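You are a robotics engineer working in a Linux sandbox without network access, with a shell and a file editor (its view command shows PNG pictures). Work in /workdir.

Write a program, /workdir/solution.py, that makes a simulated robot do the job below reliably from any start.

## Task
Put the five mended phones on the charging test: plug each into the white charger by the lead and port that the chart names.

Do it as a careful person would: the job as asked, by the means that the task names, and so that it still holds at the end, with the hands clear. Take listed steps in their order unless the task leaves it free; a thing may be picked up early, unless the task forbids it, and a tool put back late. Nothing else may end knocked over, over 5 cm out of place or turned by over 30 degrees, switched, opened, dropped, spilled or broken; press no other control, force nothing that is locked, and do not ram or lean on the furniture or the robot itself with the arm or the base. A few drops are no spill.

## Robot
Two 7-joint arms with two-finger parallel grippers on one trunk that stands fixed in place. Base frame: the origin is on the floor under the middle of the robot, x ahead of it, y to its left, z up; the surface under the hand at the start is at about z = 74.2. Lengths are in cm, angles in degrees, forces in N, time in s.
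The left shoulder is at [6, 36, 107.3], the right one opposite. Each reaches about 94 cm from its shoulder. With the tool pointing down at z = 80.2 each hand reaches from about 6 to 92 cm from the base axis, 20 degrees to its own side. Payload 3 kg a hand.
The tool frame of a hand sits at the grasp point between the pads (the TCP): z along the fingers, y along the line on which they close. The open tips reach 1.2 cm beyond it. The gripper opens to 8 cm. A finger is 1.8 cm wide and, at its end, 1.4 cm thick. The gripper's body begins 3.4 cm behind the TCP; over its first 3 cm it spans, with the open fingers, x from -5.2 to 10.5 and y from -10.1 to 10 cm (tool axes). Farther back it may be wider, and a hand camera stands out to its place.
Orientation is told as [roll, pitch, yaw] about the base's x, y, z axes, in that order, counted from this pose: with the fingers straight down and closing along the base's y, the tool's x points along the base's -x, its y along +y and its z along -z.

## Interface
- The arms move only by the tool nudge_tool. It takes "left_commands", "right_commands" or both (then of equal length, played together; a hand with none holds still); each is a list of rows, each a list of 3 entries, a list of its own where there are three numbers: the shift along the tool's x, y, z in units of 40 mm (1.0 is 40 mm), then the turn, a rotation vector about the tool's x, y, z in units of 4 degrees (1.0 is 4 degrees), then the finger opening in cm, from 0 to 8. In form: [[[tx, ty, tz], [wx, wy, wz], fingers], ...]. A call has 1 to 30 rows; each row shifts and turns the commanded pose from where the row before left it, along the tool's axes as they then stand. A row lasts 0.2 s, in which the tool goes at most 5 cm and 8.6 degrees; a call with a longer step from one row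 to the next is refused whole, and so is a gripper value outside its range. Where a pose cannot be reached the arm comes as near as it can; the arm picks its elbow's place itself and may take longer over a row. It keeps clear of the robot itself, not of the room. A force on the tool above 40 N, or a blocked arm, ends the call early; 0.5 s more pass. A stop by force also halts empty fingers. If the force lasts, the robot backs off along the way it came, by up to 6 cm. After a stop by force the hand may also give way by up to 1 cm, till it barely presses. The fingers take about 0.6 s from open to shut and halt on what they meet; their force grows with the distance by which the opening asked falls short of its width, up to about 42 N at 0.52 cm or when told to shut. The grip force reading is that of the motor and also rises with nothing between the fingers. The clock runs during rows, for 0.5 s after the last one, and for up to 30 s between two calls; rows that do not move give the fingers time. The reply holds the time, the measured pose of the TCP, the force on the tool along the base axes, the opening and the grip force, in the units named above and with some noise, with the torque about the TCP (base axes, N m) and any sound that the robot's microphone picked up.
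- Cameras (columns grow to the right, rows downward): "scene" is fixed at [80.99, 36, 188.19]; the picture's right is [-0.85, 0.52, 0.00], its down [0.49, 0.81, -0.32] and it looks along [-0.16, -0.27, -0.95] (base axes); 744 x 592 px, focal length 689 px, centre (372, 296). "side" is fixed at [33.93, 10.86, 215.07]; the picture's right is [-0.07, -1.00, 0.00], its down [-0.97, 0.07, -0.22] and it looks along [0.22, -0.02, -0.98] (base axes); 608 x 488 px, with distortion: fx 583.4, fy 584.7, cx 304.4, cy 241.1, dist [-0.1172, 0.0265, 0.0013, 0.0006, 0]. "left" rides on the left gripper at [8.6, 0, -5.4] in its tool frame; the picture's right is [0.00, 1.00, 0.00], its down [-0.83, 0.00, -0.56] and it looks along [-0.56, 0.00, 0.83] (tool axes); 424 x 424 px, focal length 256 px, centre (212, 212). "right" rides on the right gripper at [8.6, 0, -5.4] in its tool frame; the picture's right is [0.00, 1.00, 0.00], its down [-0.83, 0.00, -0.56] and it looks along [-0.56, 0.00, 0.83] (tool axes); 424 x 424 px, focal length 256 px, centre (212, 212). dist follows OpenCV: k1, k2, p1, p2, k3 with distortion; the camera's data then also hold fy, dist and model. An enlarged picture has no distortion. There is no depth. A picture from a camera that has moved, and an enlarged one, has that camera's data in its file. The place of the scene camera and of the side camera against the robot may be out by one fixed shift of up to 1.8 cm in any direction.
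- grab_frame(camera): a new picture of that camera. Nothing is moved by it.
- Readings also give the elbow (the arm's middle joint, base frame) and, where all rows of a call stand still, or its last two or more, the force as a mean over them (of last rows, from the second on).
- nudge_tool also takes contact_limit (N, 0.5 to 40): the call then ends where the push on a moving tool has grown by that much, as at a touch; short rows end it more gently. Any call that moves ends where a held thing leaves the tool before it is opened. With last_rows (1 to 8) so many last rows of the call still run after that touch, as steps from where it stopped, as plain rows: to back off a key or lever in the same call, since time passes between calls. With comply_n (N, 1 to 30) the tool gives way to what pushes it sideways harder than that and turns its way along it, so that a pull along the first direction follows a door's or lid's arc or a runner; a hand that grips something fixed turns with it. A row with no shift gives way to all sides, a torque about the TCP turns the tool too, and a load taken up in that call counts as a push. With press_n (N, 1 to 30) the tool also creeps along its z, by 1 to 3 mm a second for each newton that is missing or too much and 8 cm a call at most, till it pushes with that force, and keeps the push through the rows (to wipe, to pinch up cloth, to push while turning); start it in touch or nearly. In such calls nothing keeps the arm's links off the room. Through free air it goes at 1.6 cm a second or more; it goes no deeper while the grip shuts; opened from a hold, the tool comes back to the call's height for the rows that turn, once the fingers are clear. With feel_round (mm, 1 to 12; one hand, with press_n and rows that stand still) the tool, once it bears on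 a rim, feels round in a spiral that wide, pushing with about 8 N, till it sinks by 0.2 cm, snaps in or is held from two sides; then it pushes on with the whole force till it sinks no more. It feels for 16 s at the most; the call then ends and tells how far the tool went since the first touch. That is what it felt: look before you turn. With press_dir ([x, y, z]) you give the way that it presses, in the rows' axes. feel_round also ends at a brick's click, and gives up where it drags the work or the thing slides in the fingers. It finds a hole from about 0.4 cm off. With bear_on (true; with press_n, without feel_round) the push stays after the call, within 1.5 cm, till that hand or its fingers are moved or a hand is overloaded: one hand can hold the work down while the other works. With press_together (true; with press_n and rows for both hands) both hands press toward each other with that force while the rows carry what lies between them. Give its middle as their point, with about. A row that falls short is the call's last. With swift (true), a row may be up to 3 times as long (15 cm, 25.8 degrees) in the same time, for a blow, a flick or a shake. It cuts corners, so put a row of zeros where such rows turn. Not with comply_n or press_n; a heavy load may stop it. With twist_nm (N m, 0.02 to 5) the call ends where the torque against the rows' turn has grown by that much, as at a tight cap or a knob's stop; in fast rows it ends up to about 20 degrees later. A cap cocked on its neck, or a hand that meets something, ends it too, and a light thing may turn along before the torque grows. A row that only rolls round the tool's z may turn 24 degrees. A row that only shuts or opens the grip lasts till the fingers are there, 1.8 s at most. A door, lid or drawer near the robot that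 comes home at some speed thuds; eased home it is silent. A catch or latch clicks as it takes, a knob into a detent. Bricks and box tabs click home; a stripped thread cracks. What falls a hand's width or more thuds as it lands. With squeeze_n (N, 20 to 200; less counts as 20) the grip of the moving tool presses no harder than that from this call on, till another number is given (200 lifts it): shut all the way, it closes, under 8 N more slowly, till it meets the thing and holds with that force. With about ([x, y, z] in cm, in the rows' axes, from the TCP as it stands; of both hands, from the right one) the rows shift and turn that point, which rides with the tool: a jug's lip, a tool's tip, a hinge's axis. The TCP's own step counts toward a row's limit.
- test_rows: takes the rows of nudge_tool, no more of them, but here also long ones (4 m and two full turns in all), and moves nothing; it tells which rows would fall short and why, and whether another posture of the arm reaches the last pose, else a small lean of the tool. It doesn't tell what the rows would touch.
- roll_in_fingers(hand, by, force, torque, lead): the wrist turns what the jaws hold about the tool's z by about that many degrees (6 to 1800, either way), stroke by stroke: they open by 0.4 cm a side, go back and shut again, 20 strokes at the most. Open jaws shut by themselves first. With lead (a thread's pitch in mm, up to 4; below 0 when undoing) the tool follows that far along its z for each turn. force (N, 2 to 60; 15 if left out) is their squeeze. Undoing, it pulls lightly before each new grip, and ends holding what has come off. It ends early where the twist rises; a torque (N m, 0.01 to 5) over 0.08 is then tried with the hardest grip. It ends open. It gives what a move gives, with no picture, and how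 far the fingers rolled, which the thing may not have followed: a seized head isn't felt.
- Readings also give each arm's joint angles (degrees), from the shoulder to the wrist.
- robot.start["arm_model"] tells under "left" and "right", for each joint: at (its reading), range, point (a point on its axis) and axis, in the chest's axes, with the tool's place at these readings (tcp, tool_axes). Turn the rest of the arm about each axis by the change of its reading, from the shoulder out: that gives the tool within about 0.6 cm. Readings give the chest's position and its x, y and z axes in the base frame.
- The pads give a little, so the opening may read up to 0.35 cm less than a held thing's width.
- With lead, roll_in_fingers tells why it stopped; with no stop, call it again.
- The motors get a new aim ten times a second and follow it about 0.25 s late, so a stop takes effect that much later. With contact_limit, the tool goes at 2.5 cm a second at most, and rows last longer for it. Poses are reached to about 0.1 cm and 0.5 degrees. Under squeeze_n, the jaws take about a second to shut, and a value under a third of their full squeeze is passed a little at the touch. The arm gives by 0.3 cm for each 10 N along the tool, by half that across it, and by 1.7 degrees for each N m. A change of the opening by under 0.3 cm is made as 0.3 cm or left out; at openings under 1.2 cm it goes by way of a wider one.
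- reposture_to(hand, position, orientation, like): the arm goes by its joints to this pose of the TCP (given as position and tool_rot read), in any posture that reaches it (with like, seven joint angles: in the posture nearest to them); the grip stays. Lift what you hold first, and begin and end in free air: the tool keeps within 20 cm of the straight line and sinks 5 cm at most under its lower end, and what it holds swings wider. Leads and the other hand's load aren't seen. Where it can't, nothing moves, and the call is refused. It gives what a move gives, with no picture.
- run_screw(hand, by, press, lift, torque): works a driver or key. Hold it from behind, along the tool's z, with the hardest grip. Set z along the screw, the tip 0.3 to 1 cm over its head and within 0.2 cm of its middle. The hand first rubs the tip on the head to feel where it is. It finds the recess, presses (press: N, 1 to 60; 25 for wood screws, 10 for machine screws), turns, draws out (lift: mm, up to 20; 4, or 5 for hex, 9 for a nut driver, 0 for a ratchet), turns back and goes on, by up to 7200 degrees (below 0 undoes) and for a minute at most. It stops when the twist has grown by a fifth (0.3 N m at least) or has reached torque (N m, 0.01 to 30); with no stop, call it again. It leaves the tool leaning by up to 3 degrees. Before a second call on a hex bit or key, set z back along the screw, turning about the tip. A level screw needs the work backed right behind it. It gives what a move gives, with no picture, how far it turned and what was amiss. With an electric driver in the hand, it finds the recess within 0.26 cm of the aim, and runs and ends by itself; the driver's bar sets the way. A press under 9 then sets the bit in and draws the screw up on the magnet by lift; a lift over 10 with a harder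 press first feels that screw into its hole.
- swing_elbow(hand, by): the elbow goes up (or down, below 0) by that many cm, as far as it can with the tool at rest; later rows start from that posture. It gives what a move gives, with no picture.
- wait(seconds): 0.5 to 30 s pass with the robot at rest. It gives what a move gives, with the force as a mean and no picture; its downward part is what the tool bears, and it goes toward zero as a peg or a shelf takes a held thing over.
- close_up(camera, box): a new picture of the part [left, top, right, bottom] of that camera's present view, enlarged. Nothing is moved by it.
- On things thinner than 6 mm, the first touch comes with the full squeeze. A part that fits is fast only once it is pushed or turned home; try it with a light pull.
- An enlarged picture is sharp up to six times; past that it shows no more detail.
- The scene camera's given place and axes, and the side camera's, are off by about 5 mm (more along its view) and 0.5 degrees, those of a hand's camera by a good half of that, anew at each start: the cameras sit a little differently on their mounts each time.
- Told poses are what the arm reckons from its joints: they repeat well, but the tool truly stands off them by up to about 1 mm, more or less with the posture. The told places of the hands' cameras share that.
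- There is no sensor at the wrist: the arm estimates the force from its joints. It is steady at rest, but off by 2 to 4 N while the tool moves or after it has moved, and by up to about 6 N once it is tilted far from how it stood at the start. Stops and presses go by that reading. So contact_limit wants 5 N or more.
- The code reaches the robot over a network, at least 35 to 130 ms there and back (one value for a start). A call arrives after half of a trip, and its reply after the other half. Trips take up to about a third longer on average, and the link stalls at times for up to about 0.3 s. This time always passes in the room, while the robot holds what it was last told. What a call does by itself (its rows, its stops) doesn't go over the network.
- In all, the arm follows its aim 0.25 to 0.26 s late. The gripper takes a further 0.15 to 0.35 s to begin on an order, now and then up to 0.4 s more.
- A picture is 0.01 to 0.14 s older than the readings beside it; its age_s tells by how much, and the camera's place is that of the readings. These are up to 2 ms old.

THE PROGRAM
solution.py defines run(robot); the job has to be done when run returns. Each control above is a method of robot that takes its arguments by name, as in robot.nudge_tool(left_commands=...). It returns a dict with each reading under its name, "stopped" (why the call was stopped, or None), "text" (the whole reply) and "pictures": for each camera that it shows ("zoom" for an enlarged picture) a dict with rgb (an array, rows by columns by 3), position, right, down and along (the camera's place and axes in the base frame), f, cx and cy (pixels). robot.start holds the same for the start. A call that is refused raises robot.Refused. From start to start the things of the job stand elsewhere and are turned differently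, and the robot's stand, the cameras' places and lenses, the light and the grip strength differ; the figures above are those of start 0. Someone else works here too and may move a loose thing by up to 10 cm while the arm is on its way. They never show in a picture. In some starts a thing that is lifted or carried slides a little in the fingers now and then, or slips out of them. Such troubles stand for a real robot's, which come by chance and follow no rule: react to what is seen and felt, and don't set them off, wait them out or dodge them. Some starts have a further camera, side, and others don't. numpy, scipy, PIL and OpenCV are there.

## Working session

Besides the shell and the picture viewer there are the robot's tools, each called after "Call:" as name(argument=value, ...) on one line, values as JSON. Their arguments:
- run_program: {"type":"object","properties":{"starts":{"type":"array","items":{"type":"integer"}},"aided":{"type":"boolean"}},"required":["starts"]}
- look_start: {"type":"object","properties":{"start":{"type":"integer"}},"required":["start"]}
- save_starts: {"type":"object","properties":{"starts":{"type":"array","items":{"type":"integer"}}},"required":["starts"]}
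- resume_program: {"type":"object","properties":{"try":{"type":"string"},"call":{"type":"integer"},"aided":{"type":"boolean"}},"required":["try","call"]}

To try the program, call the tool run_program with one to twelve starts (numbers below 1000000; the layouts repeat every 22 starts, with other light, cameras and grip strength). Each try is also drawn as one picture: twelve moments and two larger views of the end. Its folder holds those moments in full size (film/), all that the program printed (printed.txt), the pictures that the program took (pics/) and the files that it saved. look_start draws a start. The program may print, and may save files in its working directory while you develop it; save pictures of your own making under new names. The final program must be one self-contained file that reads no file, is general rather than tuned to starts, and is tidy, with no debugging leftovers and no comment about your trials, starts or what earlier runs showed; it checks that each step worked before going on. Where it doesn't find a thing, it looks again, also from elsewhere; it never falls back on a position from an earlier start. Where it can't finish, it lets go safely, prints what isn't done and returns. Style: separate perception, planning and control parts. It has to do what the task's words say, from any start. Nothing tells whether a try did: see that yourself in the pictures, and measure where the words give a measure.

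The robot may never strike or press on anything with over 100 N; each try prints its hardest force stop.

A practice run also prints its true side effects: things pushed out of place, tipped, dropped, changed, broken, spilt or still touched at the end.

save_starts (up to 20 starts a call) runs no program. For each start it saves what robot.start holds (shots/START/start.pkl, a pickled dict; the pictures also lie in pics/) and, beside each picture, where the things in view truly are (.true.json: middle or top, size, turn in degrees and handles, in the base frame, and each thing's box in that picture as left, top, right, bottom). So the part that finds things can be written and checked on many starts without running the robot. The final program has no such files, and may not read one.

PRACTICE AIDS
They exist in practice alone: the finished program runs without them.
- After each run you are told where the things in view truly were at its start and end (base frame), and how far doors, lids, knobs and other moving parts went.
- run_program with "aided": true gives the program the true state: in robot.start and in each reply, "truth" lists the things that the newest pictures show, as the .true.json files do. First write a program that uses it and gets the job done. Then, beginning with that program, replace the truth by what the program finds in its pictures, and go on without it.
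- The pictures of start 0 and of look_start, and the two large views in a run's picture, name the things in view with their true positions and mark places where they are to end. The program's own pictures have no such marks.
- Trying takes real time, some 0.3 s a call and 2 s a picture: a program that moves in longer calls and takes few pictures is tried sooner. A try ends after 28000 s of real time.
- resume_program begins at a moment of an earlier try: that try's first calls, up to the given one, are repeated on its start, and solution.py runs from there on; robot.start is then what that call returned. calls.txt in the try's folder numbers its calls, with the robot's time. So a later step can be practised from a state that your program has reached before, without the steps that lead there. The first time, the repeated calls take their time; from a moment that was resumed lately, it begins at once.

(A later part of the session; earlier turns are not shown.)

```bash
cd /workdir; cat src/g_control.py
```

```text
# =========================================================================== control

TRAVEL_Z = PHONE_TOP + 5.0
CLEAR_Z = PHONE_TOP + 14.0


class Arms:
    """Moves the hands; one works while the other rests."""

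    def __init__(self, robot):
        self.robot, self.state = robot, robot.start
        self.reach = Reach(robot.start)
        self.fingers = {hand: 8.0 for hand in HANDS}
        self.hand = HANDS[0]
        self.heard = set()

    def reading(self, name):
        return self.state[f"{self.hand}_{name}"]

    def pose(self):
        pitch, roll, yaw = Rotation.from_euler("xyz", self.reading("tool_rot"), True).as_euler("yxz", True)
        return Pose(np.array(self.reading("position"), float), pitch, yaw, roll)

    def still(self, count):
        return [[[0, 0, 0], [0, 0, 0], self.fingers[self.hand]]] * count

    def rows(self, targets, stride):
        """Rows that lead from the present pose through the targets, a stride at a time."""
        last = self.pose()
        position, axes = last.position, last.axes
        rows = []
        for target in targets:
            start, end = (np.array([*pose.position, pose.pitch, self.reach.yaw(self.hand, pose), pose.roll])
                          for pose in (last, target))
            count = max(np.linalg.norm((end - start)[:3]) / stride, np.linalg.norm((end - start)[3:]) / 7.5, 1)
            for point in np.linspace(start, end, int(np.ceil(count)) + 1)[1:]:
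                new_axes = tool_axes(*point[3:])
                shift = (point[:3] - position) @ axes
                turn = Rotation.from_matrix(axes.T @ new_axes).as_rotvec(degrees=True)
                rows.append([(shift / 4).tolist(), (turn / 4).tolist(), self.fingers[self.hand]])
                position, axes = point[:3], new_axes
            last = target
        return rows

    def elbow_room(self):
        return self.reach.wall - Reach.ELBOW_RADIUS - self.reading("elbow")[1]

    def play(self, rows, **options):
        """Play rows on the working hand; gives why they were stopped, or None.

        The elbow drifts as the hand turns. Near the wall the hand therefore turns a little at
        a time, and the elbow is brought back in between.
        """
        while rows:
            turned = 4 * np.cumsum([np.linalg.norm(turn) for _, turn, _ in rows[:30]])
            if turned[-1] > 10 and self.elbow_room() < 4 and self.pose().position[2] > CLEAR_Z - 5:
                self.reposture(self.pose())
            count = int(np.sum(turned <= max(6 * self.elbow_room(), 16)))
            self.state = self.robot.nudge_tool(**{f"{self.hand}_commands": rows[:count]}, **options)
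            self.heard.update(*(re.findall(r"\w+", line) for line in re.findall("heard:.*", self.state["text"])))
            if self.state["stopped"]:
                return self.state["stopped"]
            rows = rows[count:]
        return None

    def reposture(self, target):
        """Go to a pose by the joints, with the elbow on top; gives whether that could be done."""
        orientation = [0.0, float(target.pitch), float(wrap(target.yaw))]
        try:
            self.state = self.robot.reposture_to(hand=self.hand, position=target.position.tolist(),
                                                 orientation=orientation, like=self.reach.upright(self.hand, target))
        except self.robot.Refused:
            return False
        return True

    def go(self, *targets, stride=4.0, **options):
        stopped = self.play(self.rows(targets, stride) + self.still(1), **options)
        if stopped:
            raise Trouble(f"a move was stopped: {stopped}")
        pose, target = self.pose(), targets[-1]
        if np.linalg.norm(pose.position - target.position) > 0.7 or abs(wrap(pose.yaw - target.yaw)) > 4:
            raise Trouble("the hand fell short of a pose")

    def settle(self, target):
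        for _ in range(2):
            if np.linalg.norm(self.pose().position - target.position) > 0.05:
                self.go(target)

    def ease_to(self, target, stride, force):
        """Go toward a pose, but not against more than that force; gives whether nothing stopped it."""
        return not self.play(self.rows([target], stride) + self.still(1), contact_limit=force)

    def travel(self, target):
        """Go to a pose in free air, above everything on the table."""
        if self.is_resting():
            self.swing_to(READY[self.hand])
        here = self.pose()
        rise = [here.at(TRAVEL_Z)] if here.position[2] < TRAVEL_Z - 0.5 else []
        drop = [target.at(TRAVEL_Z)] if target.position[2] < TRAVEL_Z - 0.5 else []
        self.go(*rise, *drop, target)

    def swing_to(self, target):
        """Go to a high pose by the joints if the arm can."""
        if self.pose().position[2] < CLEAR_Z - 0.5:
            self.go(self.pose().at(CLEAR_Z))
        if not self.reposture(target):
            self.go(target)

    def is_resting(self):
        return np.linalg.norm(self.pose().position - REST[self.hand].position) < 1

    def rest(self):
        if not self.is_resting():
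            self.swing_to(REST[self.hand])

    def use(self, hand):
        if hand != self.hand:
            self.rest()
            self.hand = hand

    def grip(self, opening):
        """Open or shut the fingers at rest; gives the opening that they come to."""
        self.fingers[self.hand] = opening
        self.play(self.still(4))
        return self.reading("opening")

    def sink(self, target):
        """Go gently down to a pose; gives how far above it the hand was held up."""
        for _ in range(3):
            before = self.pose().position[2]
            if self.ease_to(target, 0.09, 7) or not target.position[2] + 0.1 < self.pose().position[2] < before - 0.08:
                break
        return self.pose().position[2] - target.position[2]

    def push(self, target, force):
        """Go slowly toward a pose till that force is met, and ease off; gives how far short it stays."""
        stride = max(np.linalg.norm(target.position - self.pose().position) / 28, 0.06)
        if self.ease_to(target, stride, force):
            strain = (self.pose().position - target.position) @ self.pose().axes
            self.play([[(strain / 4).tolist(), [0, 0, 0], self.fingers[self.hand]], *self.still(1)])
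        return (target.position - self.pose().position)[:2] @ heading_vector(target.yaw)


class Eyes:
    """Takes pictures with the working hand's camera, corrected for its mount and its colour cast."""

    def __init__(self, arms):
        self.arms, self.robot = arms, arms.robot
        self.lenses = {hand: View.of(arms.robot.start["pictures"][hand]) for hand in HANDS}
        self.places = {hand: CAMERA_PLACE for hand in HANDS}
        self.whites = {hand: np.ones(3) for hand in HANDS}

    def take(self, box=None):
        hand = self.arms.hand
        if box is None:
            view = View.of(self.robot.grab_frame(camera=hand)["pictures"][hand])
        else:
            view = View.of(self.robot.close_up(camera=hand, box=[int(edge) for edge in box])["pictures"]["zoom"])
        shift = (self.places[hand] - CAMERA_PLACE) @ CAMERA_AXES.T @ view.axes
        return replace(view, rgb=(view.rgb / self.whites[hand]).astype(np.float32), position=view.position + shift)

    def calibrate(self, opening):
        hand, size = self.arms.hand, len(self.lenses[self.arms.hand].rgb)
        self.whites[hand] = self.whites[hand] * white_of(self.take().rgb)
        self.places[hand] = find_camera_place(self.take(np.array([1, 2, 3, 4]) * size / 4), opening)

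    def detailed(self, parts):
        """The whole view, put together from parts by parts enlarged pictures."""
        whole = self.take()
        side = -(-len(whole.rgb) // parts)
        starts = np.round(np.linspace(0, len(whole.rgb) - side, parts))
        return View.joined(whole, [self.take([x, y, x + side, y + side]) for y, x in grid(starts, starts)])

    def close(self, point, radius):
        """An enlarged picture of what lies within a radius of a point."""
        pose, lens = self.arms.pose(), self.lenses[self.arms.hand]
        local = (point - pose.position) @ pose.axes
        middle = in_tool_frame(lens, self.places[self.arms.hand]).pixels(local)
        half = int(np.clip(radius * lens.focal / np.linalg.norm(local - CAMERA_PLACE), 36, 200))
        x, y = np.clip(middle, half, len(lens.rgb) - half).astype(int)
        return self.take([x - half, y - half, x + half, y + half])

    def held(self, kind):
        """An enlarged picture of the plug between the fingers, in the tool's frame."""
        ahead, up = hold_of(kind)
        view = self.close(self.arms.pose().moved(ahead, up=up).position, 1.9)
        return in_tool_frame(view, self.places[self.arms.hand])


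def first_that_works(attempt, options):
    """The result of the first option that gives no trouble."""
    trouble = Trouble("there is no way to try")
    for option in options:
        try:
            return attempt(option)
        except Trouble as error:
            trouble = error
    raise trouble


class Job:
    """The whole job, step by step."""

    ROUNDS = 60
    SNAG = 8.0
    LOOSE = 0.3
    AIMS = (((0, 0), (0, 0.14), (-0.13, -0.07), (0.13, -0.07)),
            ((0, 0), (0, -0.14), (-0.13, 0.07), (0.13, 0.07)),
            ((0, 0), (-0.2, 0), (0.2, 0), (0, 0.24)))

    def __init__(self, robot):
        self.arms = Arms(robot)
        self.eyes = Eyes(self.arms)
        self.reach = self.arms.reach
        self.planner = Planner(self.reach)
        self.station, self.leads = None, []
        self.trail = []
        self.tipping_side = 1

    # Looking round

    def look_from(self, pose, parts, fingers):
        self.arms.use(self.reach.best_hand(pose, self.arms.hand))
        self.arms.swing_to(pose)
        self.arms.grip(fingers)
        return self.eyes.detailed(parts)

    def over_station(self, out, aside, height, pitch):
        return Pose(lift(self.station.place(out, aside), MAT_Z + height), pitch, self.station.heading)

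    def calibrate(self, hand):
        def attempt(option):
            opening, pitch = option
            self.arms.travel(replace(READY[hand], pitch=pitch))
            self.eyes.calibrate(self.arms.grip(opening))

        self.arms.use(hand)
        first_that_works(attempt, [(3.6, 10.0), (2.4, 25.0), (3.0, -10.0)])

    def find_phones(self):
        places = [(52, 6, 112), (45, 0, 112), (58, 12, 110), (50, -10, 114), (50, 22, 114), (38, 6, 116)]
        poses = [Pose(np.array(place, float), -5.0, 0.0) for place in places]
        return first_that_works(lambda pose: find_station(self.look_from(pose, 2, 8.0)), poses)

    def read_orders(self):
        def attempt(places):
            near, far = (self.over_station(*place) for place in places)
            glyphs, sockets = find_charger_numbers(self.look_from(near, 2, 8.0), self.station)
            return match_chart(read_chart(self.look_from(far, 2, 8.0)), self.station, glyphs, sockets)

        charger = [(12, 0, 22, 0), (15, 4, 26, 0), (10, -4, 20, -5)]
        chart = [(15, 0, 30, -35), (13, 6, 30, -38), (13, -6, 30, -38), (20, 0, 34, -32)]
        return first_that_works(attempt, zip(charger * 4, chart * 3))

    def next_step(self, kind):
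        """Look the table over, from elsewhere too while a plug is missing, and choose a step."""
        options = []
        for out, aside in ((19.5, 0), (21, 17), (21, -17), (33, 0)):
            view = self.look_from(self.over_station(out, aside, 37, 22), 3, 0.0)
            scene = Scene(view, self.station, self.leads)
            step = self.planner.choose(scene, self.station, self.leads, kind, self.arms.hand)
            missing = sum(kind not in lead.plugged and (lead, kind) not in scene.plugs for lead in self.leads)
            if step and not missing:
                return step
            options.append(step and step.dearer(30 * missing))
        return cheapest(options)

    # Taking and laying down

    def aim(self, step):
        """Look closely at what is to be grasped, and give the pose that grasps it."""
        hovers = [replace(step.grasp.moved(2, up=10), pitch=0.0), step.grasp.moved(up=10)]
        self.arms.travel(next((pose for pose in hovers if self.reach.margin(step.hand, pose) > 1), hovers[-1]))
        tinted = Tinted(self.eyes.close(lift(step.xy, MAT_Z + 0.4), 4.5), step.lead.colour)
        if step.by_cord:
            xy, heading, score = fit_cord(tinted, step.xy, step.heading)
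        else:
            plug = fit_loose_plug(tinted, step.kind, step.xy, step.heading)
            xy, heading, score = plug.xy, plug.heading, plug.score
        if score < 0.4:
            raise Trouble("the lead is not where it was seen")
        return step.grip.pose(xy, heading)

    def take(self, step):
        arms = self.arms
        arms.use(step.hand)
        arms.fingers[step.hand] = CORD_OPENING if step.by_cord else step.kind.width + 0.8
        grasp = grounded(self.station, self.aim(step), arms.fingers[step.hand])
        arms.go(grasp.at(TRAVEL_Z - 1), grasp.moved(up=3))
        arms.go(grasp.moved(up=0.9), stride=0.7, contact_limit=10)
        if arms.sink(grasp.moved(up=0.03 if step.by_cord else 0.07)) > 0.17:
            raise Trouble("something lies under the fingers")
        arms.grip(0.0)

    def is_on_edge(self, step):
        return -0.25 < self.arms.reading("opening") - step.kind.height < 0.15

    def tip_over(self, kind):
        """Roll a plug that stands on its edge between the fingers onto its face, with one rising finger."""
        arms, here = self.arms, self.arms.pose()
        ground = replace(here, pitch=0.0).moved(up=touch_height(0) - touch_height(here.pitch))
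        gap = (arms.grip(3.4) - kind.height) / 2
        self.tipping_side *= -1
        arms.go(ground.moved(up=0.45), stride=0.5)
        arms.go(*(ground.moved(0, self.tipping_side * (gap + across), up)
                  for across, up in ((-0.2, 0.45), (0.45, 1.1), (0.9, 1.1), (1.5, 0.85))), stride=0.2)
        self.release(0.5)

    def check_hold(self, step):
        """A plug that is only to be laid elsewhere may be held by its flat sides too."""
        least, most = (step.kind.height if step.goal else step.kind.width) - 0.3, step.kind.width + 0.1
        if step.by_cord:
            least, most = 0.05, CORD_THICKNESS - 0.02
        if not least < self.arms.reading("opening") < most:
            raise Trouble(f"the fingers do not hold the lead properly: {self.arms.reading('opening')} cm")

    def carry(self, step, pose):
        """Take what is held to a pose, minding for snags."""
        self.arms.go(pose, stride=0.9, contact_limit=self.SNAG)
        self.check_hold(step)

    def haul(self, step):
        """Lift what was taken and bring it along the step's route, remembering the way back."""
        self.check_hold(step)
        self.trail = [self.arms.pose()]
        for pose in step.route(self.trail[0], self.station):
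            self.carry(step, pose)
            self.trail.append(pose)

    def lay_down(self, pose):
        self.arms.ease_to(pose.moved(up=0.6), 0.5, self.SNAG)
        self.arms.ease_to(pose.moved(up=0.12), 0.12, self.SNAG)
        self.release(0.9)

    def release(self, rise):
        """Open a little, rise clear, and open wide so that no cord stays on top of a pad."""
        arms, self.trail = self.arms, []
        opening = arms.grip(max(arms.reading("opening") + 0.75, CORD_OPENING))
        up, right = rise * heading_vector(arms.pose().roll)
        arms.ease_to(arms.pose().moved(0, -right, up), 1.0, 15)
        arms.grip(min(opening + 2.0, 5.0))

    # Plugging in

    def find_port(self, step):
        """See the port from beside it and from the stage before it, and the plug on the way there."""
        kind, heading = step.kind, self.station.heading
        near = step.lead.port(kind, self.station)
        inward = -1 if self.station.local(near)[1] > 0 else 1

        def stage(port):
            return seated_grasp(kind, port, heading).moved(-STAGE)

        def attempt(side):
            self.carry(step, stage(near).moved(*side))
            beside, port = self.eyes.close(near, 3.0), near
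            self.carry(step, stage(near).moved(-2, up=3))
            from_above = self.eyes.held(kind)
            for _ in range(2):
                self.carry(step, stage(port))
                before, (port, score) = port, fit_port([self.eyes.close(port, 2.2), beside], kind, near, heading)
                if abs(self.station.local(port)[1] - self.station.local(before)[1]) < 0.2:
                    break
            if score < 0.6:
                raise Trouble("the port does not show")
            return port, [from_above, self.eyes.held(kind)]

        return first_that_works(attempt, [(2, 6.5 * inward, 4), (2, 3.5 * inward, 7), (0, -6 * inward, 4)])

    def measure(self, step, least_fit):
        """See the port and the held plug; gives the port and the pose that seats the plug."""
        port, views = self.find_port(step)
        level, (ahead, up) = tool_axes(GRASP_PITCH, 0.0), hold_of(step.kind)
        held, (pitch, roll), score = fit_held_plug(views, step.kind, np.array([ahead, 0, up]) @ level, level)
        if score < least_fit or not -16 < pitch < 20 or abs(roll) > 22:
            raise Trouble("the plug sits badly in the fingers")
        port = lift(port, 0.3 * port[2] + 0.7 * step.kind.port_z)
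        inside = Pose(port, GRASP_PITCH + pitch, self.station.heading, roll).moved(-step.kind.length / 2)
        return port, replace(inside, position=inside.position - inside.axes @ held).moved(up=0.03)

    def seat(self, kind, seated, aims):
        """Push the plug straight at the port, and at places just round it; gives whether it snapped in."""
        arms, overrun = self.arms, 1.2
        arms.heard.discard("snap")
        for left, up in aims:
            aim = seated.moved(0, left, up)
            before = aim.moved(-kind.metal - 0.5)
            arms.go(before, stride=0.5)
            arms.settle(before)
            depth = kind.metal + overrun - arms.push(aim.moved(overrun), kind.push)
            if "snap" not in arms.heard and depth > 0.15:
                arms.push(aim.moved(overrun), kind.push + 5)
            if "snap" in arms.heard:
                return True
            arms.go(arms.pose().moved(-max(depth, 0) - 0.5), stride=0.3)
            if depth > 0.3:
                break
        return False

    def drive_home(self, kind):
        """Push a plug that is in its port on, till it goes no farther."""
        for _ in range(3):
            if self.arms.push(self.arms.pose().moved(1.5), kind.push) > 1.4:
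                return

    def plug_in(self, step):
        arms, kind = self.arms, step.kind
        for aims, least_fit in zip(self.AIMS, (0.3, 0.8, 0.8)):
            port, seated = self.measure(step, least_fit)
            near = seated.moved(-kind.metal - 1.1)
            arms.go(arms.pose().moved(up=1.0), near.moved(up=1.0), near, stride=1.0)
            if self.seat(kind, seated, aims):
                step.lead.plugged[kind] = port
                self.drive_home(kind)
                self.release(3.0)
                return
            self.check_hold(step)
            arms.go(near.moved(-0.5), near.moved(-2.5, up=2), stride=0.5)
        raise Trouble("the plug does not go in")

    def push_home(self, lead, plug):
        """Grasp a plug that stands out of its port and push it the rest of the way."""
        arms, kind = self.arms, plug.kind
        grasp = plug_grasp(kind, lift(plug.xy, lead.plugged[kind][2]), self.station.heading)
        arms.use(self.reach.best_hand(grasp, arms.hand))
        arms.fingers[arms.hand] = kind.width + 0.65
        arms.travel(grasp.moved(up=3))
        arms.go(grasp, stride=0.4, contact_limit=8)
        if abs(arms.grip(0.0) - kind.width) < 0.3:
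            self.drive_home(kind)
        self.release(3.0)

    def inspect(self, lead, kind):
        """The plug at a port and how far it stands out, seen from the side; or None."""
        port, heading = lead.plugged[kind], self.station.heading
        middle = port - lift(heading_vector(heading), 0) * kind.length / 2
        hand = self.reach.best_hand(seated_grasp(kind, port, heading), self.arms.hand)
        side = -1 if hand == "left" else 1
        self.arms.use(hand)
        self.arms.fingers[hand] = 4.0
        for turn, pitch, ahead in ((90, -5, 2), (60, -15, 2), (30, -15, 1), (0, -15, 0), (0, -15, -3)):
            pose = Pose(middle, pitch, heading + side * turn).moved(ahead, up=11)
            if self.reach.margin(hand, pose) > 1:
                self.arms.travel(pose)
                seen = find_gap(self.eyes.close(middle, 5.0), self.station, lead, kind)
                if seen:
                    return seen
        return None

    def check_plugs(self, kind):
        """Look at each plug of a kind in its port; gives whether all were found fully home."""
        sound = True
        leads = [lead for lead in self.leads if kind in lead.plugged]
        for lead in sorted(leads, key=lambda lead: -self.station.local(lead.plugged[kind])[1]):
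            seen = self.inspect(lead, kind)
            if seen is None:
                del lead.plugged[kind]
            elif seen[1] > self.LOOSE:
                self.push_home(lead, seen[0])
            sound &= seen is not None and seen[1] <= self.LOOSE
        return sound

    # The order of the work

    def carry_out(self, step):
        try:
            self.take(step)
            if self.is_on_edge(step) and not step.goal:
                self.tip_over(step.kind)
                raise Trouble("the plug stood on its edge")
            self.haul(step)
            if step.goal:
                self.lay_down(step.goal)
            else:
                self.plug_in(step)
        except Trouble:
            slipped = bool(self.trail) and self.arms.reading("opening") < 0.05
            self.planner.note(step, badly_placed=not slipped)
            raise
        self.planner.note(step, badly_placed=False)

    def let_go(self):
        """Take whatever is still held back the way it came, put it down, and lift the hand."""
        arms = self.arms
        if self.trail and arms.reading("opening") > 0.05:
            place = self.trail[0]
            for pose in reversed(self.trail[1:]):
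                if not any(arms.ease_to(pose, 0.9, self.SNAG) for _ in range(2)):
                    place = arms.pose().at(place.position[2])
                    break
            arms.ease_to(place.moved(up=1.0), 0.7, self.SNAG)
            self.lay_down(place)
        elif self.trail or arms.pose().position[2] < TRAVEL_Z - 1:
            self.release(0.9)
        if arms.pose().position[2] < TRAVEL_Z:
            arms.play(arms.rows([arms.pose().at(TRAVEL_Z)], 1.0))

    def loose_ends(self):
        return [(lead, kind) for kind in KINDS for lead in self.leads if kind not in lead.plugged]

    def work(self):
        """Gives whether all ten plugs were seen to be home at the end."""
        for hand in HANDS:
            self.calibrate(hand)
        self.station = self.find_phones()
        self.reach.wall = self.station.place(0.0, LEFT_WALL)[1]
        self.leads = self.read_orders()
        charger_checked, idle = False, 0
        for _ in range(self.ROUNDS):
            loose = self.loose_ends()
            try:
                if "pop" in self.arms.heard:
                    self.arms.heard.remove("pop")
                    for kind in KINDS:
                        self.check_plugs(kind)
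                    continue
                if not loose:
                    if self.check_plugs(SMALL) and self.check_plugs(LARGE):
                        return True
                    continue
                step = self.next_step(loose[0][1])
                idle = 0 if step else idle + 1
                if step and step.kind is SMALL and not step.goal and not charger_checked:
                    charger_checked = True
                    if not self.check_plugs(LARGE):
                        continue
                if step:
                    self.carry_out(step)
                elif idle == 2:
                    break
            except Trouble as trouble:
                print(f"Trying again: {trouble}")
                self.let_go()
        return False


def run(robot):
    job = Job(robot)
    try:
        done = job.work()
    except (Trouble, robot.Refused) as trouble:
        print(f"Stopped: {trouble}")
        done = False
        job.let_go()
    try:
        job.arms.rest()
    except Trouble as trouble:
        print(f"The hand did not get to its rest: {trouble}")
    if done:
        print("All five phones are plugged in as the chart says.")
    for lead, kind in job.loose_ends():
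        print(f"Not done: the {kind.name} plug of the lead for phone {lead.phone + 1} from the left.")
    if not done and not job.loose_ends():
        print("Not done: the plugs were not all seen to be home.")
```

```bash
cd /workdir; cat src/d_leads.py; cat dev/wrap.py dev/build.sh dev/mkres.py dev/tr.sh dev/lg.sh
```

```text
class Tinted:
    """A view in which one lead stands out.

    level is higher on the lead than beside it; solid tells whether a pixel could be the lead.
    """

    def __init__(self, view, colour):
        self.view = view
        wanted = chroma(colour)
        self.white = abs(wanted) < 0.2
        if self.white:
            least = view.smooth.min(axis=-1)
            self.level = 6 * np.log(view.smooth.max(axis=-1) + 0.04)
            self.solid = (ramp(least / np.percentile(least[::4, ::4], 93), 0.5, 0.72)
                          * ramp(np.abs(view.colour), 0.22, 0.14))
        else:
            turned = view.colour / np.complex64(wanted)
            share = np.maximum(turned.real - 0.8 * np.abs(turned.imag), 0)
            self.level, self.solid = 3.5 * share, ramp(share, 0.3, 0.55)

    def read(self, image, points):
        return sample(image, self.view.pixels(points))

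    def step(self, inside, outside):
        """How clearly, from -1 to 1, the lead is at the first points and not at the second."""
        rise = np.tanh(self.read(self.level, inside) - self.read(self.level, outside))
        return np.minimum(rise, self.read(self.solid, inside))

    def ridge(self, xy, heading, z):
        """How clearly a cord runs through those places with those headings."""
        aside = heading_vector(heading + 90)
        left, right = (np.maximum(*(self.step(lift(xy + 0.06 * way, z), lift(xy + gap * way, z))
                                    for gap in (0.26, 0.4))) for way in (aside, -aside))
        return np.minimum(2 * np.minimum(left, right), (left + right) / 2)


@dataclass
class Plug:
    """A plug as it lies: the middle of its body, where it points, and how well it was seen."""
    kind: PlugKind
    xy: np.ndarray
    heading: float
    score: float

    def ahead(self, distance):
        return self.xy + distance * heading_vector(self.heading)

    @property
    def tail(self):
        return self.ahead(-self.kind.length / 2 - STRAIN_RELIEF)


def plug_outline(kind, gap):
    """Pairs of points just inside and outside of a plug's body, as (ahead, left)."""
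    long, wide = kind.length / 2, kind.width / 2
    pairs = [((long - gap, 0), (long + kind.metal + 0.25, 0))] * 2
    for side in (-1, 1):
        pairs += [((a, side * (wide - gap)), (a, side * (wide + gap)))
                  for a in np.linspace(0.25 - long, long - 0.25, 6)]
        pairs += [((gap - long, side * c), (-gap - long, side * max(c, 0.38)))
                  for c in wide - np.array([0.22, 0.18, 0.14])]
        pairs += [((long - gap, side * (wide - 0.16)), (long + gap, side * (wide - 0.08)))]
    return np.array(pairs).transpose(1, 0, 2)


def plug_match(tinted, kind, poses, foot, gap):
    """How well a level plug with its underside at foot fits at each pose (x, y, heading)."""
    xy, heading, top = poses[:, :2], poses[:, 2], foot + kind.height
    inside, outside = (placed(points, xy, heading) for points in plug_outline(kind, gap))
    flank = np.sum((outside - inside) * (tinted.view.position[:2] - inside), axis=-1) > 0
    edge = np.maximum(*(tinted.step(lift(inside, rim), lift(outside, rim)).mean(axis=1)
                        for rim in (top - 0.05, np.where(flank, foot + 0.15, top - 0.05))))
    face = grid(span(0.35, 0.175) * kind.length, span(0.25, 0.25) * kind.width)
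    filled = tinted.read(tinted.solid, lift(placed(face, xy, heading), top)).mean(axis=1)
    behind = placed(np.array([[-kind.length / 2 - a, 0] for a in (0.7, 1.0, 1.3)]), xy, heading)
    cord = tinted.ridge(behind, heading[:, None], foot + kind.height / 2).mean(axis=1)
    return 0.85 * edge + 0.15 * cord - (1 - filled)


def fit_plug(tinted, kind, xy, foot, reach=0.4, heading=0.0, turn=180.0):
    """The plug of that kind that fits best near a place and a heading."""
    def match(gap):
        return lambda poses: plug_match(tinted, kind, poses, foot, gap)

    pixel = np.linalg.norm(lift(xy, foot) - tinted.view.position) / tinted.view.focal
    rough, _ = climb(match(0.2), [*xy, heading], [[(reach, 0.27), (reach, 0.27), (turn, 12)]])
    pose, score = climb(match(np.clip(2 * pixel, 0.07, 0.1)), rough,
                        [[(0.24, 0.06), (0.24, 0.06), (8, 4)], [(0.06, 0.02), (0.06, 0.02), (3, 1)]])
    return Plug(kind, pose[:2], wrap(pose[2]), score)


def fit_loose_plug(tinted, kind, xy, heading):
    """The plug that fits best on the table near a place and a heading, flat or on its edge.

    Two cords side by side are as wide as a plug on its edge, but they go on beyond its nose.
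    """
    flat, *others = (fit_plug(tinted, shape, xy, MAT_Z, 0.8, heading, 12) for shape in kind.shapes)
    fits = [flat]
    for narrow in others:
        onward = trace_cord(tinted, narrow.ahead(kind.length / 2), narrow.heading, 3.0)
        fits.append(replace(narrow, kind=kind, score=narrow.score - 0.1 - 0.1 * np.sum(onward[2:, 3] > 0.25)))
    return max(fits, key=lambda plug: plug.score)


def trace_cord(tinted, start, heading, length=CORD_LENGTH):
    """Follow a cord from one end; gives rows of (x, y, heading, clearness), CORD_STEP apart."""
    z = MAT_Z + CORD_THICKNESS / 2
    turns = np.array([0, -4, 4, -9, 9, -16, 16, -26, 26])
    first = placed(grid(np.zeros(1), span(0.5, 0.1)), start, np.float64(heading))
    paths = np.column_stack([first, np.full(len(first), heading), np.ones(len(first))])[:, None]
    scores = -2 * np.abs(span(0.5, 0.1))
    best, best_score = paths[len(paths) // 2], 0.0
    while len(paths) and paths.shape[1] * CORD_STEP < length:
        headings = paths[:, -1, 2, None] + turns
        places = paths[:, -1, None, :2] + CORD_STEP * heading_vector(headings)
        clear = tinted.ridge(places, headings, z) * tinted.view.shows(lift(places, z))
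        totals = (scores[:, None] + np.maximum(clear, 0) - 0.25 - (turns / 32) ** 2).ravel()
        steps = np.dstack([places, headings, clear]).reshape(-1, 4)
        order = np.argsort(-totals)
        _, distinct = np.unique(np.round(steps[order, :3] / (0.12, 0.12, 8)), axis=0, return_index=True)
        order = order[np.sort(distinct)[:150]]
        paths = np.concatenate([paths[order // len(turns)], steps[order, None]], axis=1)
        alive = paths[:, -6:, 3].max(axis=1) > 0.3
        paths, scores = paths[alive], totals[order][alive]
        if len(paths) and scores[0] > best_score:
            best, best_score = paths[0], scores[0]
    return best


def fit_cord(tinted, xy, heading):
    """The place and heading of the cord that passes near a place, and how clear it is."""
    def clearness(shifts):
        headings = heading + shifts[:, 1]
        middles = xy + shifts[:, :1] * heading_vector(heading + 90)
        line = placed(grid(span(0.9, 0.3), np.zeros(1)), middles, headings)
        return tinted.ridge(line, headings[:, None], MAT_Z + CORD_THICKNESS / 2).mean(axis=1)

    (aside, turn), score = climb(clearness, np.zeros(2), [[(0.9, 0.05), (24, 3)]])
    return xy + aside * heading_vector(heading + 90), heading + turn, score


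def plug_candidates(plan, tinted, free):
    """Places of a plan where something as thick and as short as a plug has the lead's colour."""
    level, solid = (tinted.read(image, lift(plan.xy, plan.z)) for image in (tinted.level, tinted.solid))
    thick = cv2.morphologyEx(level, cv2.MORPH_OPEN, disc(0.5 * plan.scale))
    long = np.max([cv2.morphologyEx(thick, cv2.MORPH_OPEN, stroke(5 * plan.scale, heading))
                   for heading in np.arange(0, 180, 22.5)], axis=0)
    bump = blur(np.tanh(thick - long) * solid * free, 0.4 * plan.scale)
    peaks = np.argwhere((bump > 0.12) & (bump == cv2.dilate(bump, disc(1.2 * plan.scale))))
    peaks = peaks[np.argsort(-bump[peaks[:, 0], peaks[:, 1]])[:10]]
    return plan.places(peaks[:, ::-1])


def find_plugs(plan, tinted, free, kinds):
    """The loose plugs of one lead, at most one of each of those kinds."""
    options = {kind: [(0.82, None)] for kind in kinds}
    for xy, kind in product(plug_candidates(plan, tinted, free), kinds):
        rough = max((fit_plug(tinted, shape, xy, MAT_Z, 0.8) for shape in kind.shapes), key=lambda plug: plug.score)
        if rough.score > 0.5 and plan.read(np.float32(free), rough.xy) > 0:
            ways = [fit_loose_plug(tinted, kind, rough.xy, rough.heading + turn) for turn in (0, 180)]
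            for way in ways:
                if way.score > max(0.5, *(other.score - 0.2 for other in ways)):
                    cord = trace_cord(tinted, way.tail, way.heading + 180, 6.0)
                    options[kind].append((way.score + 0.04 * np.sum(cord[1:11, 3] > 0.25), way))

    def merit(choice):
        places = [plug.xy for _, plug in choice if plug]
        apart = all(np.linalg.norm(a - b) > 1.3 for a, b in combinations(places, 2))
        return apart * sum(worth for worth, _ in choice)

    return {plug.kind: plug for _, plug in max(product(*options.values()), key=merit) if plug}


@dataclass(eq=False)
class Lead:
    """A row of the chart; plugged holds the port that each end has been put into."""
    colour: np.ndarray
    phone: int
    socket: np.ndarray
    plugged: dict = field(default_factory=dict)

    def port(self, kind, station):
        if kind in self.plugged:
            return self.plugged[kind]
        return self.socket if kind is LARGE else lift(station.phones[self.phone].front, SMALL.port_z)

    def curl(self, station):
        """1 if the cord has to turn left on its way from the charger to the phone, and -1 if right."""
        return -1 if station.local(self.port(SMALL, station))[1] > station.local(self.socket)[1] + 1 else 1

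    def anchor(self, kind, station):
        """Where the cord leaves an end that is plugged in."""
        return self.plugged[kind] - lift((kind.length + STRAIN_RELIEF) * heading_vector(station.heading), 0)


def match_chart(rows, station, glyphs, sockets):
    """Give each row of the chart its phone, by colour, and its port, by the printed number."""
    unlike = np.array([[abs(chroma(row[0]) - chroma(phone.colour)) for phone in station.phones] for row in rows])
    alike = np.array([[row[2] @ sign for sign in glyphs] for row in rows])
    order, phones = optimize.linear_sum_assignment(unlike)
    _, ports = optimize.linear_sum_assignment(-alike)
    if unlike[order, phones].max() > 0.17 or np.sort(alike[order, ports])[1] < 0.8:
        raise Trouble("the chart does not match the phones and the charger")
    return [Lead(row[1], phone, sockets[port]) for row, phone, port in zip(rows, phones, ports)]


def fixed_boxes(station, leads):
    """The rack, the charger, its feet and the plugs in their ports, as (far, near, right, left, top)."""
    boxes = [(far, near, -half, half, top) for (far, near, half), top in
             ((RACK, PHONE_TOP), (CHARGER, CHARGER_TOP), (CHARGER_FEET, MAT_Z + 0.5))]
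    for lead in leads:
        for kind, port in lead.plugged.items():
            out, aside = station.local(port)
            boxes.append((out, out + kind.length + STRAIN_RELIEF, aside - 0.8, aside + 0.8, port[2] + 0.4))
    return boxes


def open_ground(plan, station, leads):
    """Where a plan shows the table itself, and not what is fixed on it or the shut fingers."""
    view, points = plan.view, lift(plan.xy, plan.z)
    free = plan.seen.copy()
    for far, near, right, left, top in fixed_boxes(station, leads):
        for z in np.linspace(plan.z, top, 5) if top == CHARGER_TOP else [top]:
            out, aside = np.moveaxis(station.local(view.at_height(points, z)), -1, 0)
            free &= np.maximum.reduce([far - out, out - near, right - aside, aside - left]) > 0.45
    rays = (points - view.position) @ view.axes.T @ CAMERA_AXES
    _, y, z = np.moveaxis(CAMERA_PLACE + rays * (0.9 - CAMERA_PLACE[0]) / np.minimum(rays[..., :1], -1e-3), -1, 0)
    return free & ((z > 1.3) | (np.abs(y) > 2.1 - 0.4 * z))


class Scene:
    """How the leads lie.

    plugs, cords and hidden are kept by (lead, kind) for the loose ends. A cord has rows of
    (x, y, heading toward the plug, clearness, length to the plug), and hidden has such rows
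    for where it does not show. clutter has the points of each lead.
    """

    def __init__(self, view, station, leads):
        corners = station.place(np.array([50, 50, -10, -10]), np.array([-42, 48, -42, 48]))
        plan = Plan(view, MAT_Z + 0.5, corners.min(axis=0), corners.max(axis=0), 10)
        free = open_ground(plan, station, leads)
        self.plugs, self.cords, self.hidden, self.clutter = {}, {}, {}, {}
        for lead in leads:
            self.add(lead, Tinted(view, lead.colour), plan, free, station)

    def add(self, lead, tinted, plan, free, station):
        z = MAT_Z + CORD_THICKNESS / 2
        loose = [kind for kind in KINDS if kind not in lead.plugged]
        plugs = find_plugs(plan, tinted, free, loose) if loose else {}
        traces = {kind: trace_cord(tinted, plug.tail, plug.heading + 180) for kind, plug in plugs.items()}
        for kind in lead.plugged:
            start = tinted.view.at_height(lead.anchor(kind, station), z)
            traces[kind] = trace_cord(tinted, start[:2], station.heading + 180)
        for kind in loose:
            if kind in plugs:
                self.plugs[lead, kind] = plugs[kind]
                rows = traces[kind]
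                cord = np.column_stack([rows + (0, 0, 180, 0), CORD_STEP * np.arange(len(rows))])
            else:
                rows = traces.get(other_end(kind), np.empty((0, 4)))
                cord = np.column_stack([rows, CORD_LENGTH - CORD_STEP * np.arange(len(rows))])
            fine = np.linspace(cord[:-1], cord[1:], 5, endpoint=False).reshape(-1, 5)
            self.cords[lead, kind] = cord
            self.hidden[lead, kind] = fine[tinted.read(tinted.solid, lift(fine, z)) < 0.3] if len(fine) else fine
        points = [np.empty((0, 2))]
        for rows in traces.values():
            points += list(placed(grid(span(0.17, 0.17), span(0.15, 0.15)), rows[:, :2], rows[:, 2]))
        for kind, plug in plugs.items():
            body = grid(np.arange(-kind.length / 2, kind.length / 2 + kind.metal, 0.2), span(kind.width / 2, 0.2))
            points.append(placed(body, plug.xy, plug.heading))
        if not tinted.white:
            xy = plan.xy[::2, ::2]
            mask = (tinted.read(tinted.solid, lift(xy, plan.z)) > 0.9) & free[::2, ::2]
            points += [xy[blob[:, 1], blob[:, 0]] for blob in blobs(mask, 12)]
        self.clutter[lead] = np.vstack(points)

    def others(self, lead, among=None):
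        """The points of all leads but this one."""
        points = [self.clutter[other] for other in among or self.clutter if other is not lead]
        return np.vstack([np.empty((0, 2)), *points])

    def bend(self, lead, kind):
        """How far the middle of a cord turns left on its way to the small plug; 0 if that doesn't show."""
        cord = self.cords[lead, kind]
        middle = cord[np.abs(cord[:, 4] - CORD_LENGTH / 2) < 5]
        if len(middle) < 14:
            return 0.0
        near, far = middle[np.argsort(middle[:, 4])[[0, -1]], 2]
        return far - near if kind is LARGE else near - far

    def burden(self, lead, kind):
        """About how many unfinished leads lie on this one; those near its plug count most."""
        hidden = self.hidden[lead, kind]
        unfinished = [other for other in self.clutter if len(other.plugged) < len(KINDS)]
        covered = hidden[distances(hidden[:, :2], self.others(lead, unfinished)) < 0.4]
        return min(ramp(covered[:, 4], 28, 14).sum() / 4, 3)




# ---- dev wrapper
import pickle as _pk, time as _tm, traceback as _tb
_LOG=open('log.txt','w'); _N=[0]; _T={}; _JOB=[None]; _CALL=[0]; _ELB=[99]
_NAMES={'green':131,'red':1,'yellow':49,'blue':-137}
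def _nm(c):
    c=chroma(c)
    return 'white' if abs(c)<.2 else min(_NAMES,key=lambda n:abs(wrap(np.degrees(np.angle(c))-_NAMES[n])))
def _log(*a):
    j=_JOB[0]; _LOG.write(f"[{_CALL[0]} {j.arms.state['t'] if j else 0:.0f}s] "+' '.join(str(np.round(x,2).tolist()) if isinstance(x,(np.ndarray,np.floating,float)) else str(x) for x in a)+'\n'); _LOG.flush()
def _pack(v):
    k=max(float(v.rgb.max()),1e-3)
    return dict(png=cv2.imencode('.png',np.round(np.clip(v.rgb/k,0,1)*255).astype(np.uint8),[cv2.IMWRITE_PNG_COMPRESSION,1])[1],k=k,position=v.position,axes=v.axes,focal=v.focal,centre=v.centre)
def _dump(tag,views,**k):
    _N[0]+=1; j=_JOB[0]
    st=j.station and dict(origin=j.station.origin,heading=j.station.heading,phones=[(p.front,p.colour) for p in j.station.phones])
    _pk.dump(dict(k,views=[_pack(v) for v in views],truth=dict(_T),station=st,hand=j.arms.hand,state={a:b for a,b in j.arms.state.items() if a not in('pictures','truth')},call=_CALL[0],
        leads=[(l.colour,l.phone,l.socket,{q.name:p for q,p in l.plugged.items()}) for l in j.leads]),open(f'd{_N[0]:03d}_{tag}.pkl','wb'))
    return f'd{_N[0]:03d}'
def _true(name,kind,near=0):
    for n,t in _T.items():
        if name in n and 'plug' in n and ('large' in n)==(kind is LARGE) and t['_call']>=_CALL[0]-1:
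            h=t['yaw']+90
            if near is not None and abs(wrap(h-near))>100: h+=180
            return np.array(t['centre'])-lift(kind.metal/2*heading_vector(h),0),h,t['tilt']
class _Robot:
    def __init__(s,r): s.r=r; s.start=r.start; s.Refused=r.Refused
    def __getattr__(s,n):
        f=getattr(s.r,n)
        def g(**k):
            r=f(**k); _CALL[0]+=1
            for t in r.get('truth') or []: _T[t['name']]=dict(t,_call=_CALL[0])
            if _JOB[0] and 'left_elbow' in r: _ELB[0]=min(_ELB[0],_JOB[0].reach.wall-r['left_elbow'][1]) if _JOB[0].station else 99
            if n=='nudge_tool':
                h=_JOB[0].arms.hand
                ex=[l[:230] for l in r['text'].split('\n') if not l.startswith(('left_','right_','t:','chest')) and 'joints allow' not in l and l.strip() and not l.startswith(('stops so far','hardest press'))]
                ex=[l.replace('the commanded pose is now the measured one','').replace("the commanded pose now lies on the row's line, as far along as the tool got",'').replace('the force on the tool changed by as much as was asked','contact').replace('it sank and bears again, or is held from two sides','sank').replace('tool went since the first touch','went') for l in ex]
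                if k.get('contact_limit')==7 and len(ex)==1 and 'contact' in ex[0]: ex=[]
                o={a:b for a,b in k.items() if 'commands' not in a and a!='press_dir'}
                if k.get('contact_limit',0)>15: ex=[l for l in ex if 'contact' not in l and l!='heard: snap']
                if ex: _log('   .',h[0],o,r[h+'_position'],r[h+'_tool_rot'],'F',r[h+'_force'],r[h+'_opening'],ex)
            return r
        return g
_T0=Tinted.__init__
def _ti(s,view,colour): _T0(s,view,colour); s.name=_nm(colour); s.colour=colour
Tinted.__init__=_ti
_S0=Scene.__init__
def _sc(s,view,station,leads):
    t=_tm.process_time(); _S0(s,view,station,leads)
    o=[]
    for l in leads:
        for k in KINDS:
            if k in l.plugged: continue
            p=s.plugs.get((l,k)); tr=[t for n,t in _T.items() if _nm(l.colour) in n and 'plug' in n and ('large' in n)==(k is LARGE) and t['_call']>=_CALL[0]-10]
            e=''
            if p and tr:
                d=np.linalg.norm(p.ahead(k.metal/2)-tr[0]['centre'][:2]); a=abs(wrap(2*(p.heading-tr[0]['yaw']-90)))/2
                if d>.7 or a>10: e=f' !ERR {d:.1f} {a:.0f}'
            if not p and tr: e=f" !true {station.local(tr[0]['centre']).round(1)} z{tr[0]['centre'][2]} t{tr[0]['tilt']}"
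            o.append(f"{_nm(l.colour)[0]}{k.name[0].upper()}"+(f"({station.local(p.xy)[0]:.0f},{station.local(p.xy)[1]:.0f},{p.heading:.0f}|{p.score:.2f})" if p else '(-)')+e)
    _log('SCENE',_dump('scene',[view]),' '.join(o),f'cpu{_tm.process_time()-t:.1f}')
Scene.__init__=_sc
_C0=Job.carry_out; _STEP=[None]
def _co(s,step):
    _STEP[0]=step
    _log('STEP',_nm(step.lead.colour),step.kind.name,step.hand,'cost',float(step.cost),'cord',step.by_cord,'at',s.station.local(step.xy),'pitch/turn/head',step.grip.pitch,step.grip.turn,round(wrap(step.heading)),'goal',step.goal and (s.station.local(step.goal.position).round(1).tolist(),round(wrap(step.goal.yaw-step.grip.turn))),'way',[(s.station.local(p.position).round().tolist(),round(wrap(p.yaw-step.grip.turn))) for p in step.way])
    try: _C0(s,step)
    except Trouble as e: _log('TROUBLE',e); raise
Job.carry_out=_co
_A0=Job.aim
def _aim(s,step):
    c0=s.eyes.close; V=[]
    s.eyes.close=lambda *a:(V.append(c0(*a)),V[-1])[1]
    try: g=_A0(s,step)
    finally:
        del s.eyes.close
        if V: d=_dump('aim',V,colour=step.lead.colour,kind=step.kind.name,xy=step.xy,heading=step.heading,by_cord=step.by_cord)
    t=_true(_nm(step.lead.colour),step.kind,step.heading)
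    if t and not step.by_cord:
        t=(t[0],t[1],t[2]); q=step.grip.pose(t[0][:2],t[1]); _log('  aim',d,'err',((g.position-q.position)@tool_axes(0,t[1]+180))[:2],round(wrap(g.yaw-t[1])),'z',t[0][2],'tilt',t[2])
    else: _log('  aim',d)
    return g
Job.aim=_aim
_D0=Arms.sink
def _td(s,pose):
    r=_D0(s,pose)
    if abs(r)>.06: _log('  sink',float(r))
    return r
Arms.sink=_td
_TO=Job.tip_over
def _to(s,kind): _log('TIP_OVER'); _TO(s,kind)
Job.tip_over=_to
_RP=Arms.reposture
def _rp(s,target):
    p=s.pose(); e0=s.elbow_room(); r=_RP(s,target)
    if not r or np.linalg.norm(p.position-target.position)<.1: _log('  reposture',r,s.hand,p.position,round(p.yaw),'room',float(e0),float(s.elbow_room()),'moved',float(np.linalg.norm(s.pose().position-target.position)))
    return r
Arms.reposture=_rp
_G0=Arms.grip
def _gr(s,o):
    r=_G0(s,o)
    if o==0 and s.pose().position[2]<90: _log('  grip',r,s.reading('grip_force'))
    return r
Arms.grip=_gr
_P0=fit_port
def fit_port(views,kind,near,heading):
    r=_P0(views,kind,near,heading); _log('  port',_dump('port',views,kind=kind.name,near=near,heading=heading),r[0],'moved',r[0]-near,'score',r[1]); return r
_H0=fit_held_plug
def fit_held_plug(views,kind,usual,level):
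    r=_H0(views,kind,usual,level); st=_STEP[0]; t=_true(_nm(st.lead.colour),kind); p=_JOB[0].arms.pose()
    _log('  held',_dump('held',views,colour=st.lead.colour,kind=kind.name),((r[0]-usual)@level.T)[::2],'up',r[1][0],'roll',r[1][1],'score',float(r[2]),*(('true',(t[0]-p.position-p.axes@usual)[::2],'up',t[2]-90) if t else ())); return r
_F0=find_gap
def find_gap(view,station,lead,kind):
    r=_F0(view,station,lead,kind); t=_true(_nm(lead.colour),kind)
    _log('  gap',_dump('gap',[view],colour=lead.colour,kind=kind.name),_nm(lead.colour),kind.name,r and (round(float(r[1]),2),round(r[0].score,2)),*(('true',t[0]+[kind.length/2,0,0],'port',lead.plugged[kind]) if t else ())); return r
_J0=Job.__init__
def _ji(s,robot): _J0(s,robot); _JOB[0]=s
Job.__init__=_ji
_R0=Job.read_orders
def _ro(s):
    s.leads=_R0(s); _log('ORDERS',s.station.origin,s.station.heading,s.station.local([p.front for p in s.station.phones])[:,0],[(_nm(l.colour),int(l.phone),s.station.local(l.socket).round(1).tolist()) for l in s.leads],'cam',[((s.eyes.places[h]-CAMERA_PLACE)@CAMERA_AXES.T).round(2).tolist() for h in HANDS]); return s.leads
Job.read_orders=_ro
_S1=Job.seat
_PU=Arms.push; _PS=[]
def _pu(s,target,force):
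    r=_PU(s,target,force); _PS.append(f"{r:.2f}"+'s'*('snap' in s.heard)+'~'*(not s.state['stopped'])); return r
Arms.push=_pu
_DH=Job.drive_home
def _dh(s,kind):
    _PS.clear(); _DH(s,kind); _log('  home',' '.join(_PS),s.arms.pose().position)
Job.drive_home=_dh
def _se(s,kind,seated,aims):
    _PS.clear(); r=_S1(s,kind,seated,aims); _log('  seat',r,'off',s.arms.pose().position-seated.position,'pushes',' '.join(_PS)); return r
Job.seat=_se
_L0=Job.let_go
_TR=[0]
def _lg(s):
    _L0(s); _TR[0]+=1
    if _TR[0]==6: _log('DEV ABORT'); raise Trouble('dev abort')
Job.let_go=_lg
_PH=Job.push_home
def _ph(s,lead,plug): _log('PUSH_HOME',_nm(lead.colour),plug.kind.name); _PH(s,lead,plug)
Job.push_home=_ph
_SW=Arms.swing_to
def _sw(s,target):
    t0=s.state['t']; _SW(s,target); q=s.reading('joint angles'); e=np.linalg.norm(s.pose().position-target.position)
    ex=[l[:150] for l in s.state['text'].split('\n') if not l.startswith(('left_','right_','t:','chest','stops so far')) and l.strip()]
    if abs(q[2])>35 or e>.5 or s.state['stopped'] or [l for l in ex if 'leant' in l or 'heard' in l]: _log('  swing',s.hand,np.round(q).tolist(),float(e),ex)
Arms.swing_to=_sw
Job.ROUNDS=30
_run0=run
def run(robot):
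    t=_tm.time()
    try: _run0(_Robot(robot))
    except Exception:
        _log('CRASH',_tb.format_exc()); print(_tb.format_exc()[-700:])
    _log('END real',round(_tm.time()-t),'cpu',round(_tm.process_time()),'elbow',round(_ELB[0],1))
#!/bin/bash
# build.sh [dev]
cd /workdir; cat src/[a-z]_*.py > solution.py
[ "$1" = dev ] && cat dev/wrap.py >> solution.py
python -c "import ast;ast.parse(open('solution.py').read())" && python -m pyflakes solution.py 2>/dev/null | head; wc -l solution.py
# mkres.py RUN n [rounds] : append a resume hack to solution.py (after build.sh dev)
import sys,glob,pickle,base64,numpy as np
run,n=sys.argv[1],int(sys.argv[2])
d=pickle.load(open(glob.glob(f'/workdir/runs/{run}/d{n:03d}_*.pkl')[0],'rb'))
s=pickle.load(open(sorted(glob.glob('/workdir/shots/*/start.pkl'))[0],'rb'))
blob=dict(station=d['station'],leads=d['leads'],hand=d['hand'],model=s['arm_model'])
open('/workdir/solution.py','a').write(f'''
import base64 as _b64
_RS=_pk.loads(_b64.b64decode({base64.b64encode(pickle.dumps(blob))!r}))
_run1=run
def run(robot):
    st=dict(robot.wait(seconds=.5)); st['arm_model']=_RS['model']; st['pictures']={{h:robot.grab_frame(camera=h)['pictures'][h] for h in HANDS}}
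    class R:
        start=st; Refused=robot.Refused
        def __getattr__(s,n): return getattr(robot,n)
    s=_RS['station']
    Job.find_phones=lambda j: Station(s['origin'],s['heading'],[Phone(*p) for p in s['phones']])
    Job.read_orders=lambda j: [Lead(c,p,s,{{(LARGE if k=='large' else SMALL):v for k,v in pl.items()}}) for c,p,s,pl in _RS['leads']]
    j0=Job.__init__
    def ji(j,r): j0(j,r); j.arms.hand=_RS['hand']
    Job.__init__=ji; Job.ROUNDS={sys.argv[3] if sys.argv[3:] else 12}
    _run1(R())
''')
print('call',d['call'])
#!/bin/bash
# tr.sh RUN : steps and troubles only
grep -E "STEP|TROUBLE|   \. |PUSH_HOME|CRASH|swing|!ERR|!true|held .*score 0\.[0-7]" /workdir/runs/$1/log.txt | sed -E "s/^\[([0-9]+) [0-9]+s\]/\1/; s/stopped in row [0-9]+ \((left|right) hand\): //g; s/pitch\/turn\/head/pth/; s/, /,/g; s/ cpu[0-9.]+//; s/the commanded pose.*//; s/'//g; s/\.0([] ,)])/\1/g; s/ (goal None|way \[\]|cord 0 )/ /g; s/\|(0\.9[0-9]|1\.00)\)/)/g; s/contact_limit/cl/; s/(STEP \w)\w+ (\w)\w+ (\w)\w+/\1\U\2\E\3/; s/([0-9]\.[0-9])[0-9]/\1/g; s/a move was stopped: //; s/the force on the tool changed by as much as was asked/contact/" | awk -v a=${2:-0} -v b=${3:-99999} '$1>=a && $1<=b' | cut -c1-${W:-170}
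#!/bin/bash
# lg.sh RUN [from] [to]  compact log; ALL=1 keeps routine lines
F='touch -?0\.[01]|grip 1\.(0[6-9]|1$|1 |4[4-9]|5 |5[01])|seat True|port d.*score (1\.0|0\.[789])|feel4 .*snap,sank|aim d[0-9]+ err \[-?0\.[012][0-9]?,-?0\.[01][0-9]?\] -?[0-2] z 74\.[3-6] tilt (8[6-9]|9[0-4])|held d[0-9]+ \[-?0\.[01][0-9]?,-?0\.[01][0-9]?\] up -?[0-4]\.. score (1\.0|0\.[6-9])'
[ -n "$ALL" ] && F='^$'
[ -z "$LAY" ] && F="$F|    lay "
cat -n /workdir/runs/$1/log.txt | sed -n "${2:-1},${3:-9999}p" | grep -v -E "\[.hardest press[^]]*N.\]$|swing|grip 0" | sed -E "s/^ *[0-9]+\t//; s/\{'press_n': 25.0, 'feel_round': ([0-9]+)\}/feel\1/; s/stopped in row [0-9]+ \((left|right) hand\): //g; s/the (left|right) went/went/; s/score ([0-9]\.[0-9]{2})[0-9]+/score \1/; s/pitch\/turn\/head/pth/; s/, /,/g; s/ cpu[0-9.]+//; s/the commanded pose.*//; s/'//g; s/^\[([0-9]+) [0-9]+s\]/\1/; s/\.0([] ,)])/\1/g; s/ (goal None|way \[\]|cord 0 )/ /g; s/\|(0\.9[0-9]|1\.00)\)/)/g" | grep -v -E "$F|port d.*score 1$|held d[0-9]+ \[-?0(\.[01][0-9]?)?,-?0(\.[01][0-9]?)?\] up -?[0-4](\.5)? score (1 |0\.[6-9])|aim d[0-9]+ err \[-?0(\.[012][0-9]?)?,-?0(\.[01][0-9]?)?\] -?[0-2] z 74\.[3-6] tilt (8[6-9]|9[0-4])|touch -?0$|aim d[0-9]+$" | cut -c1-${W:-210}
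```

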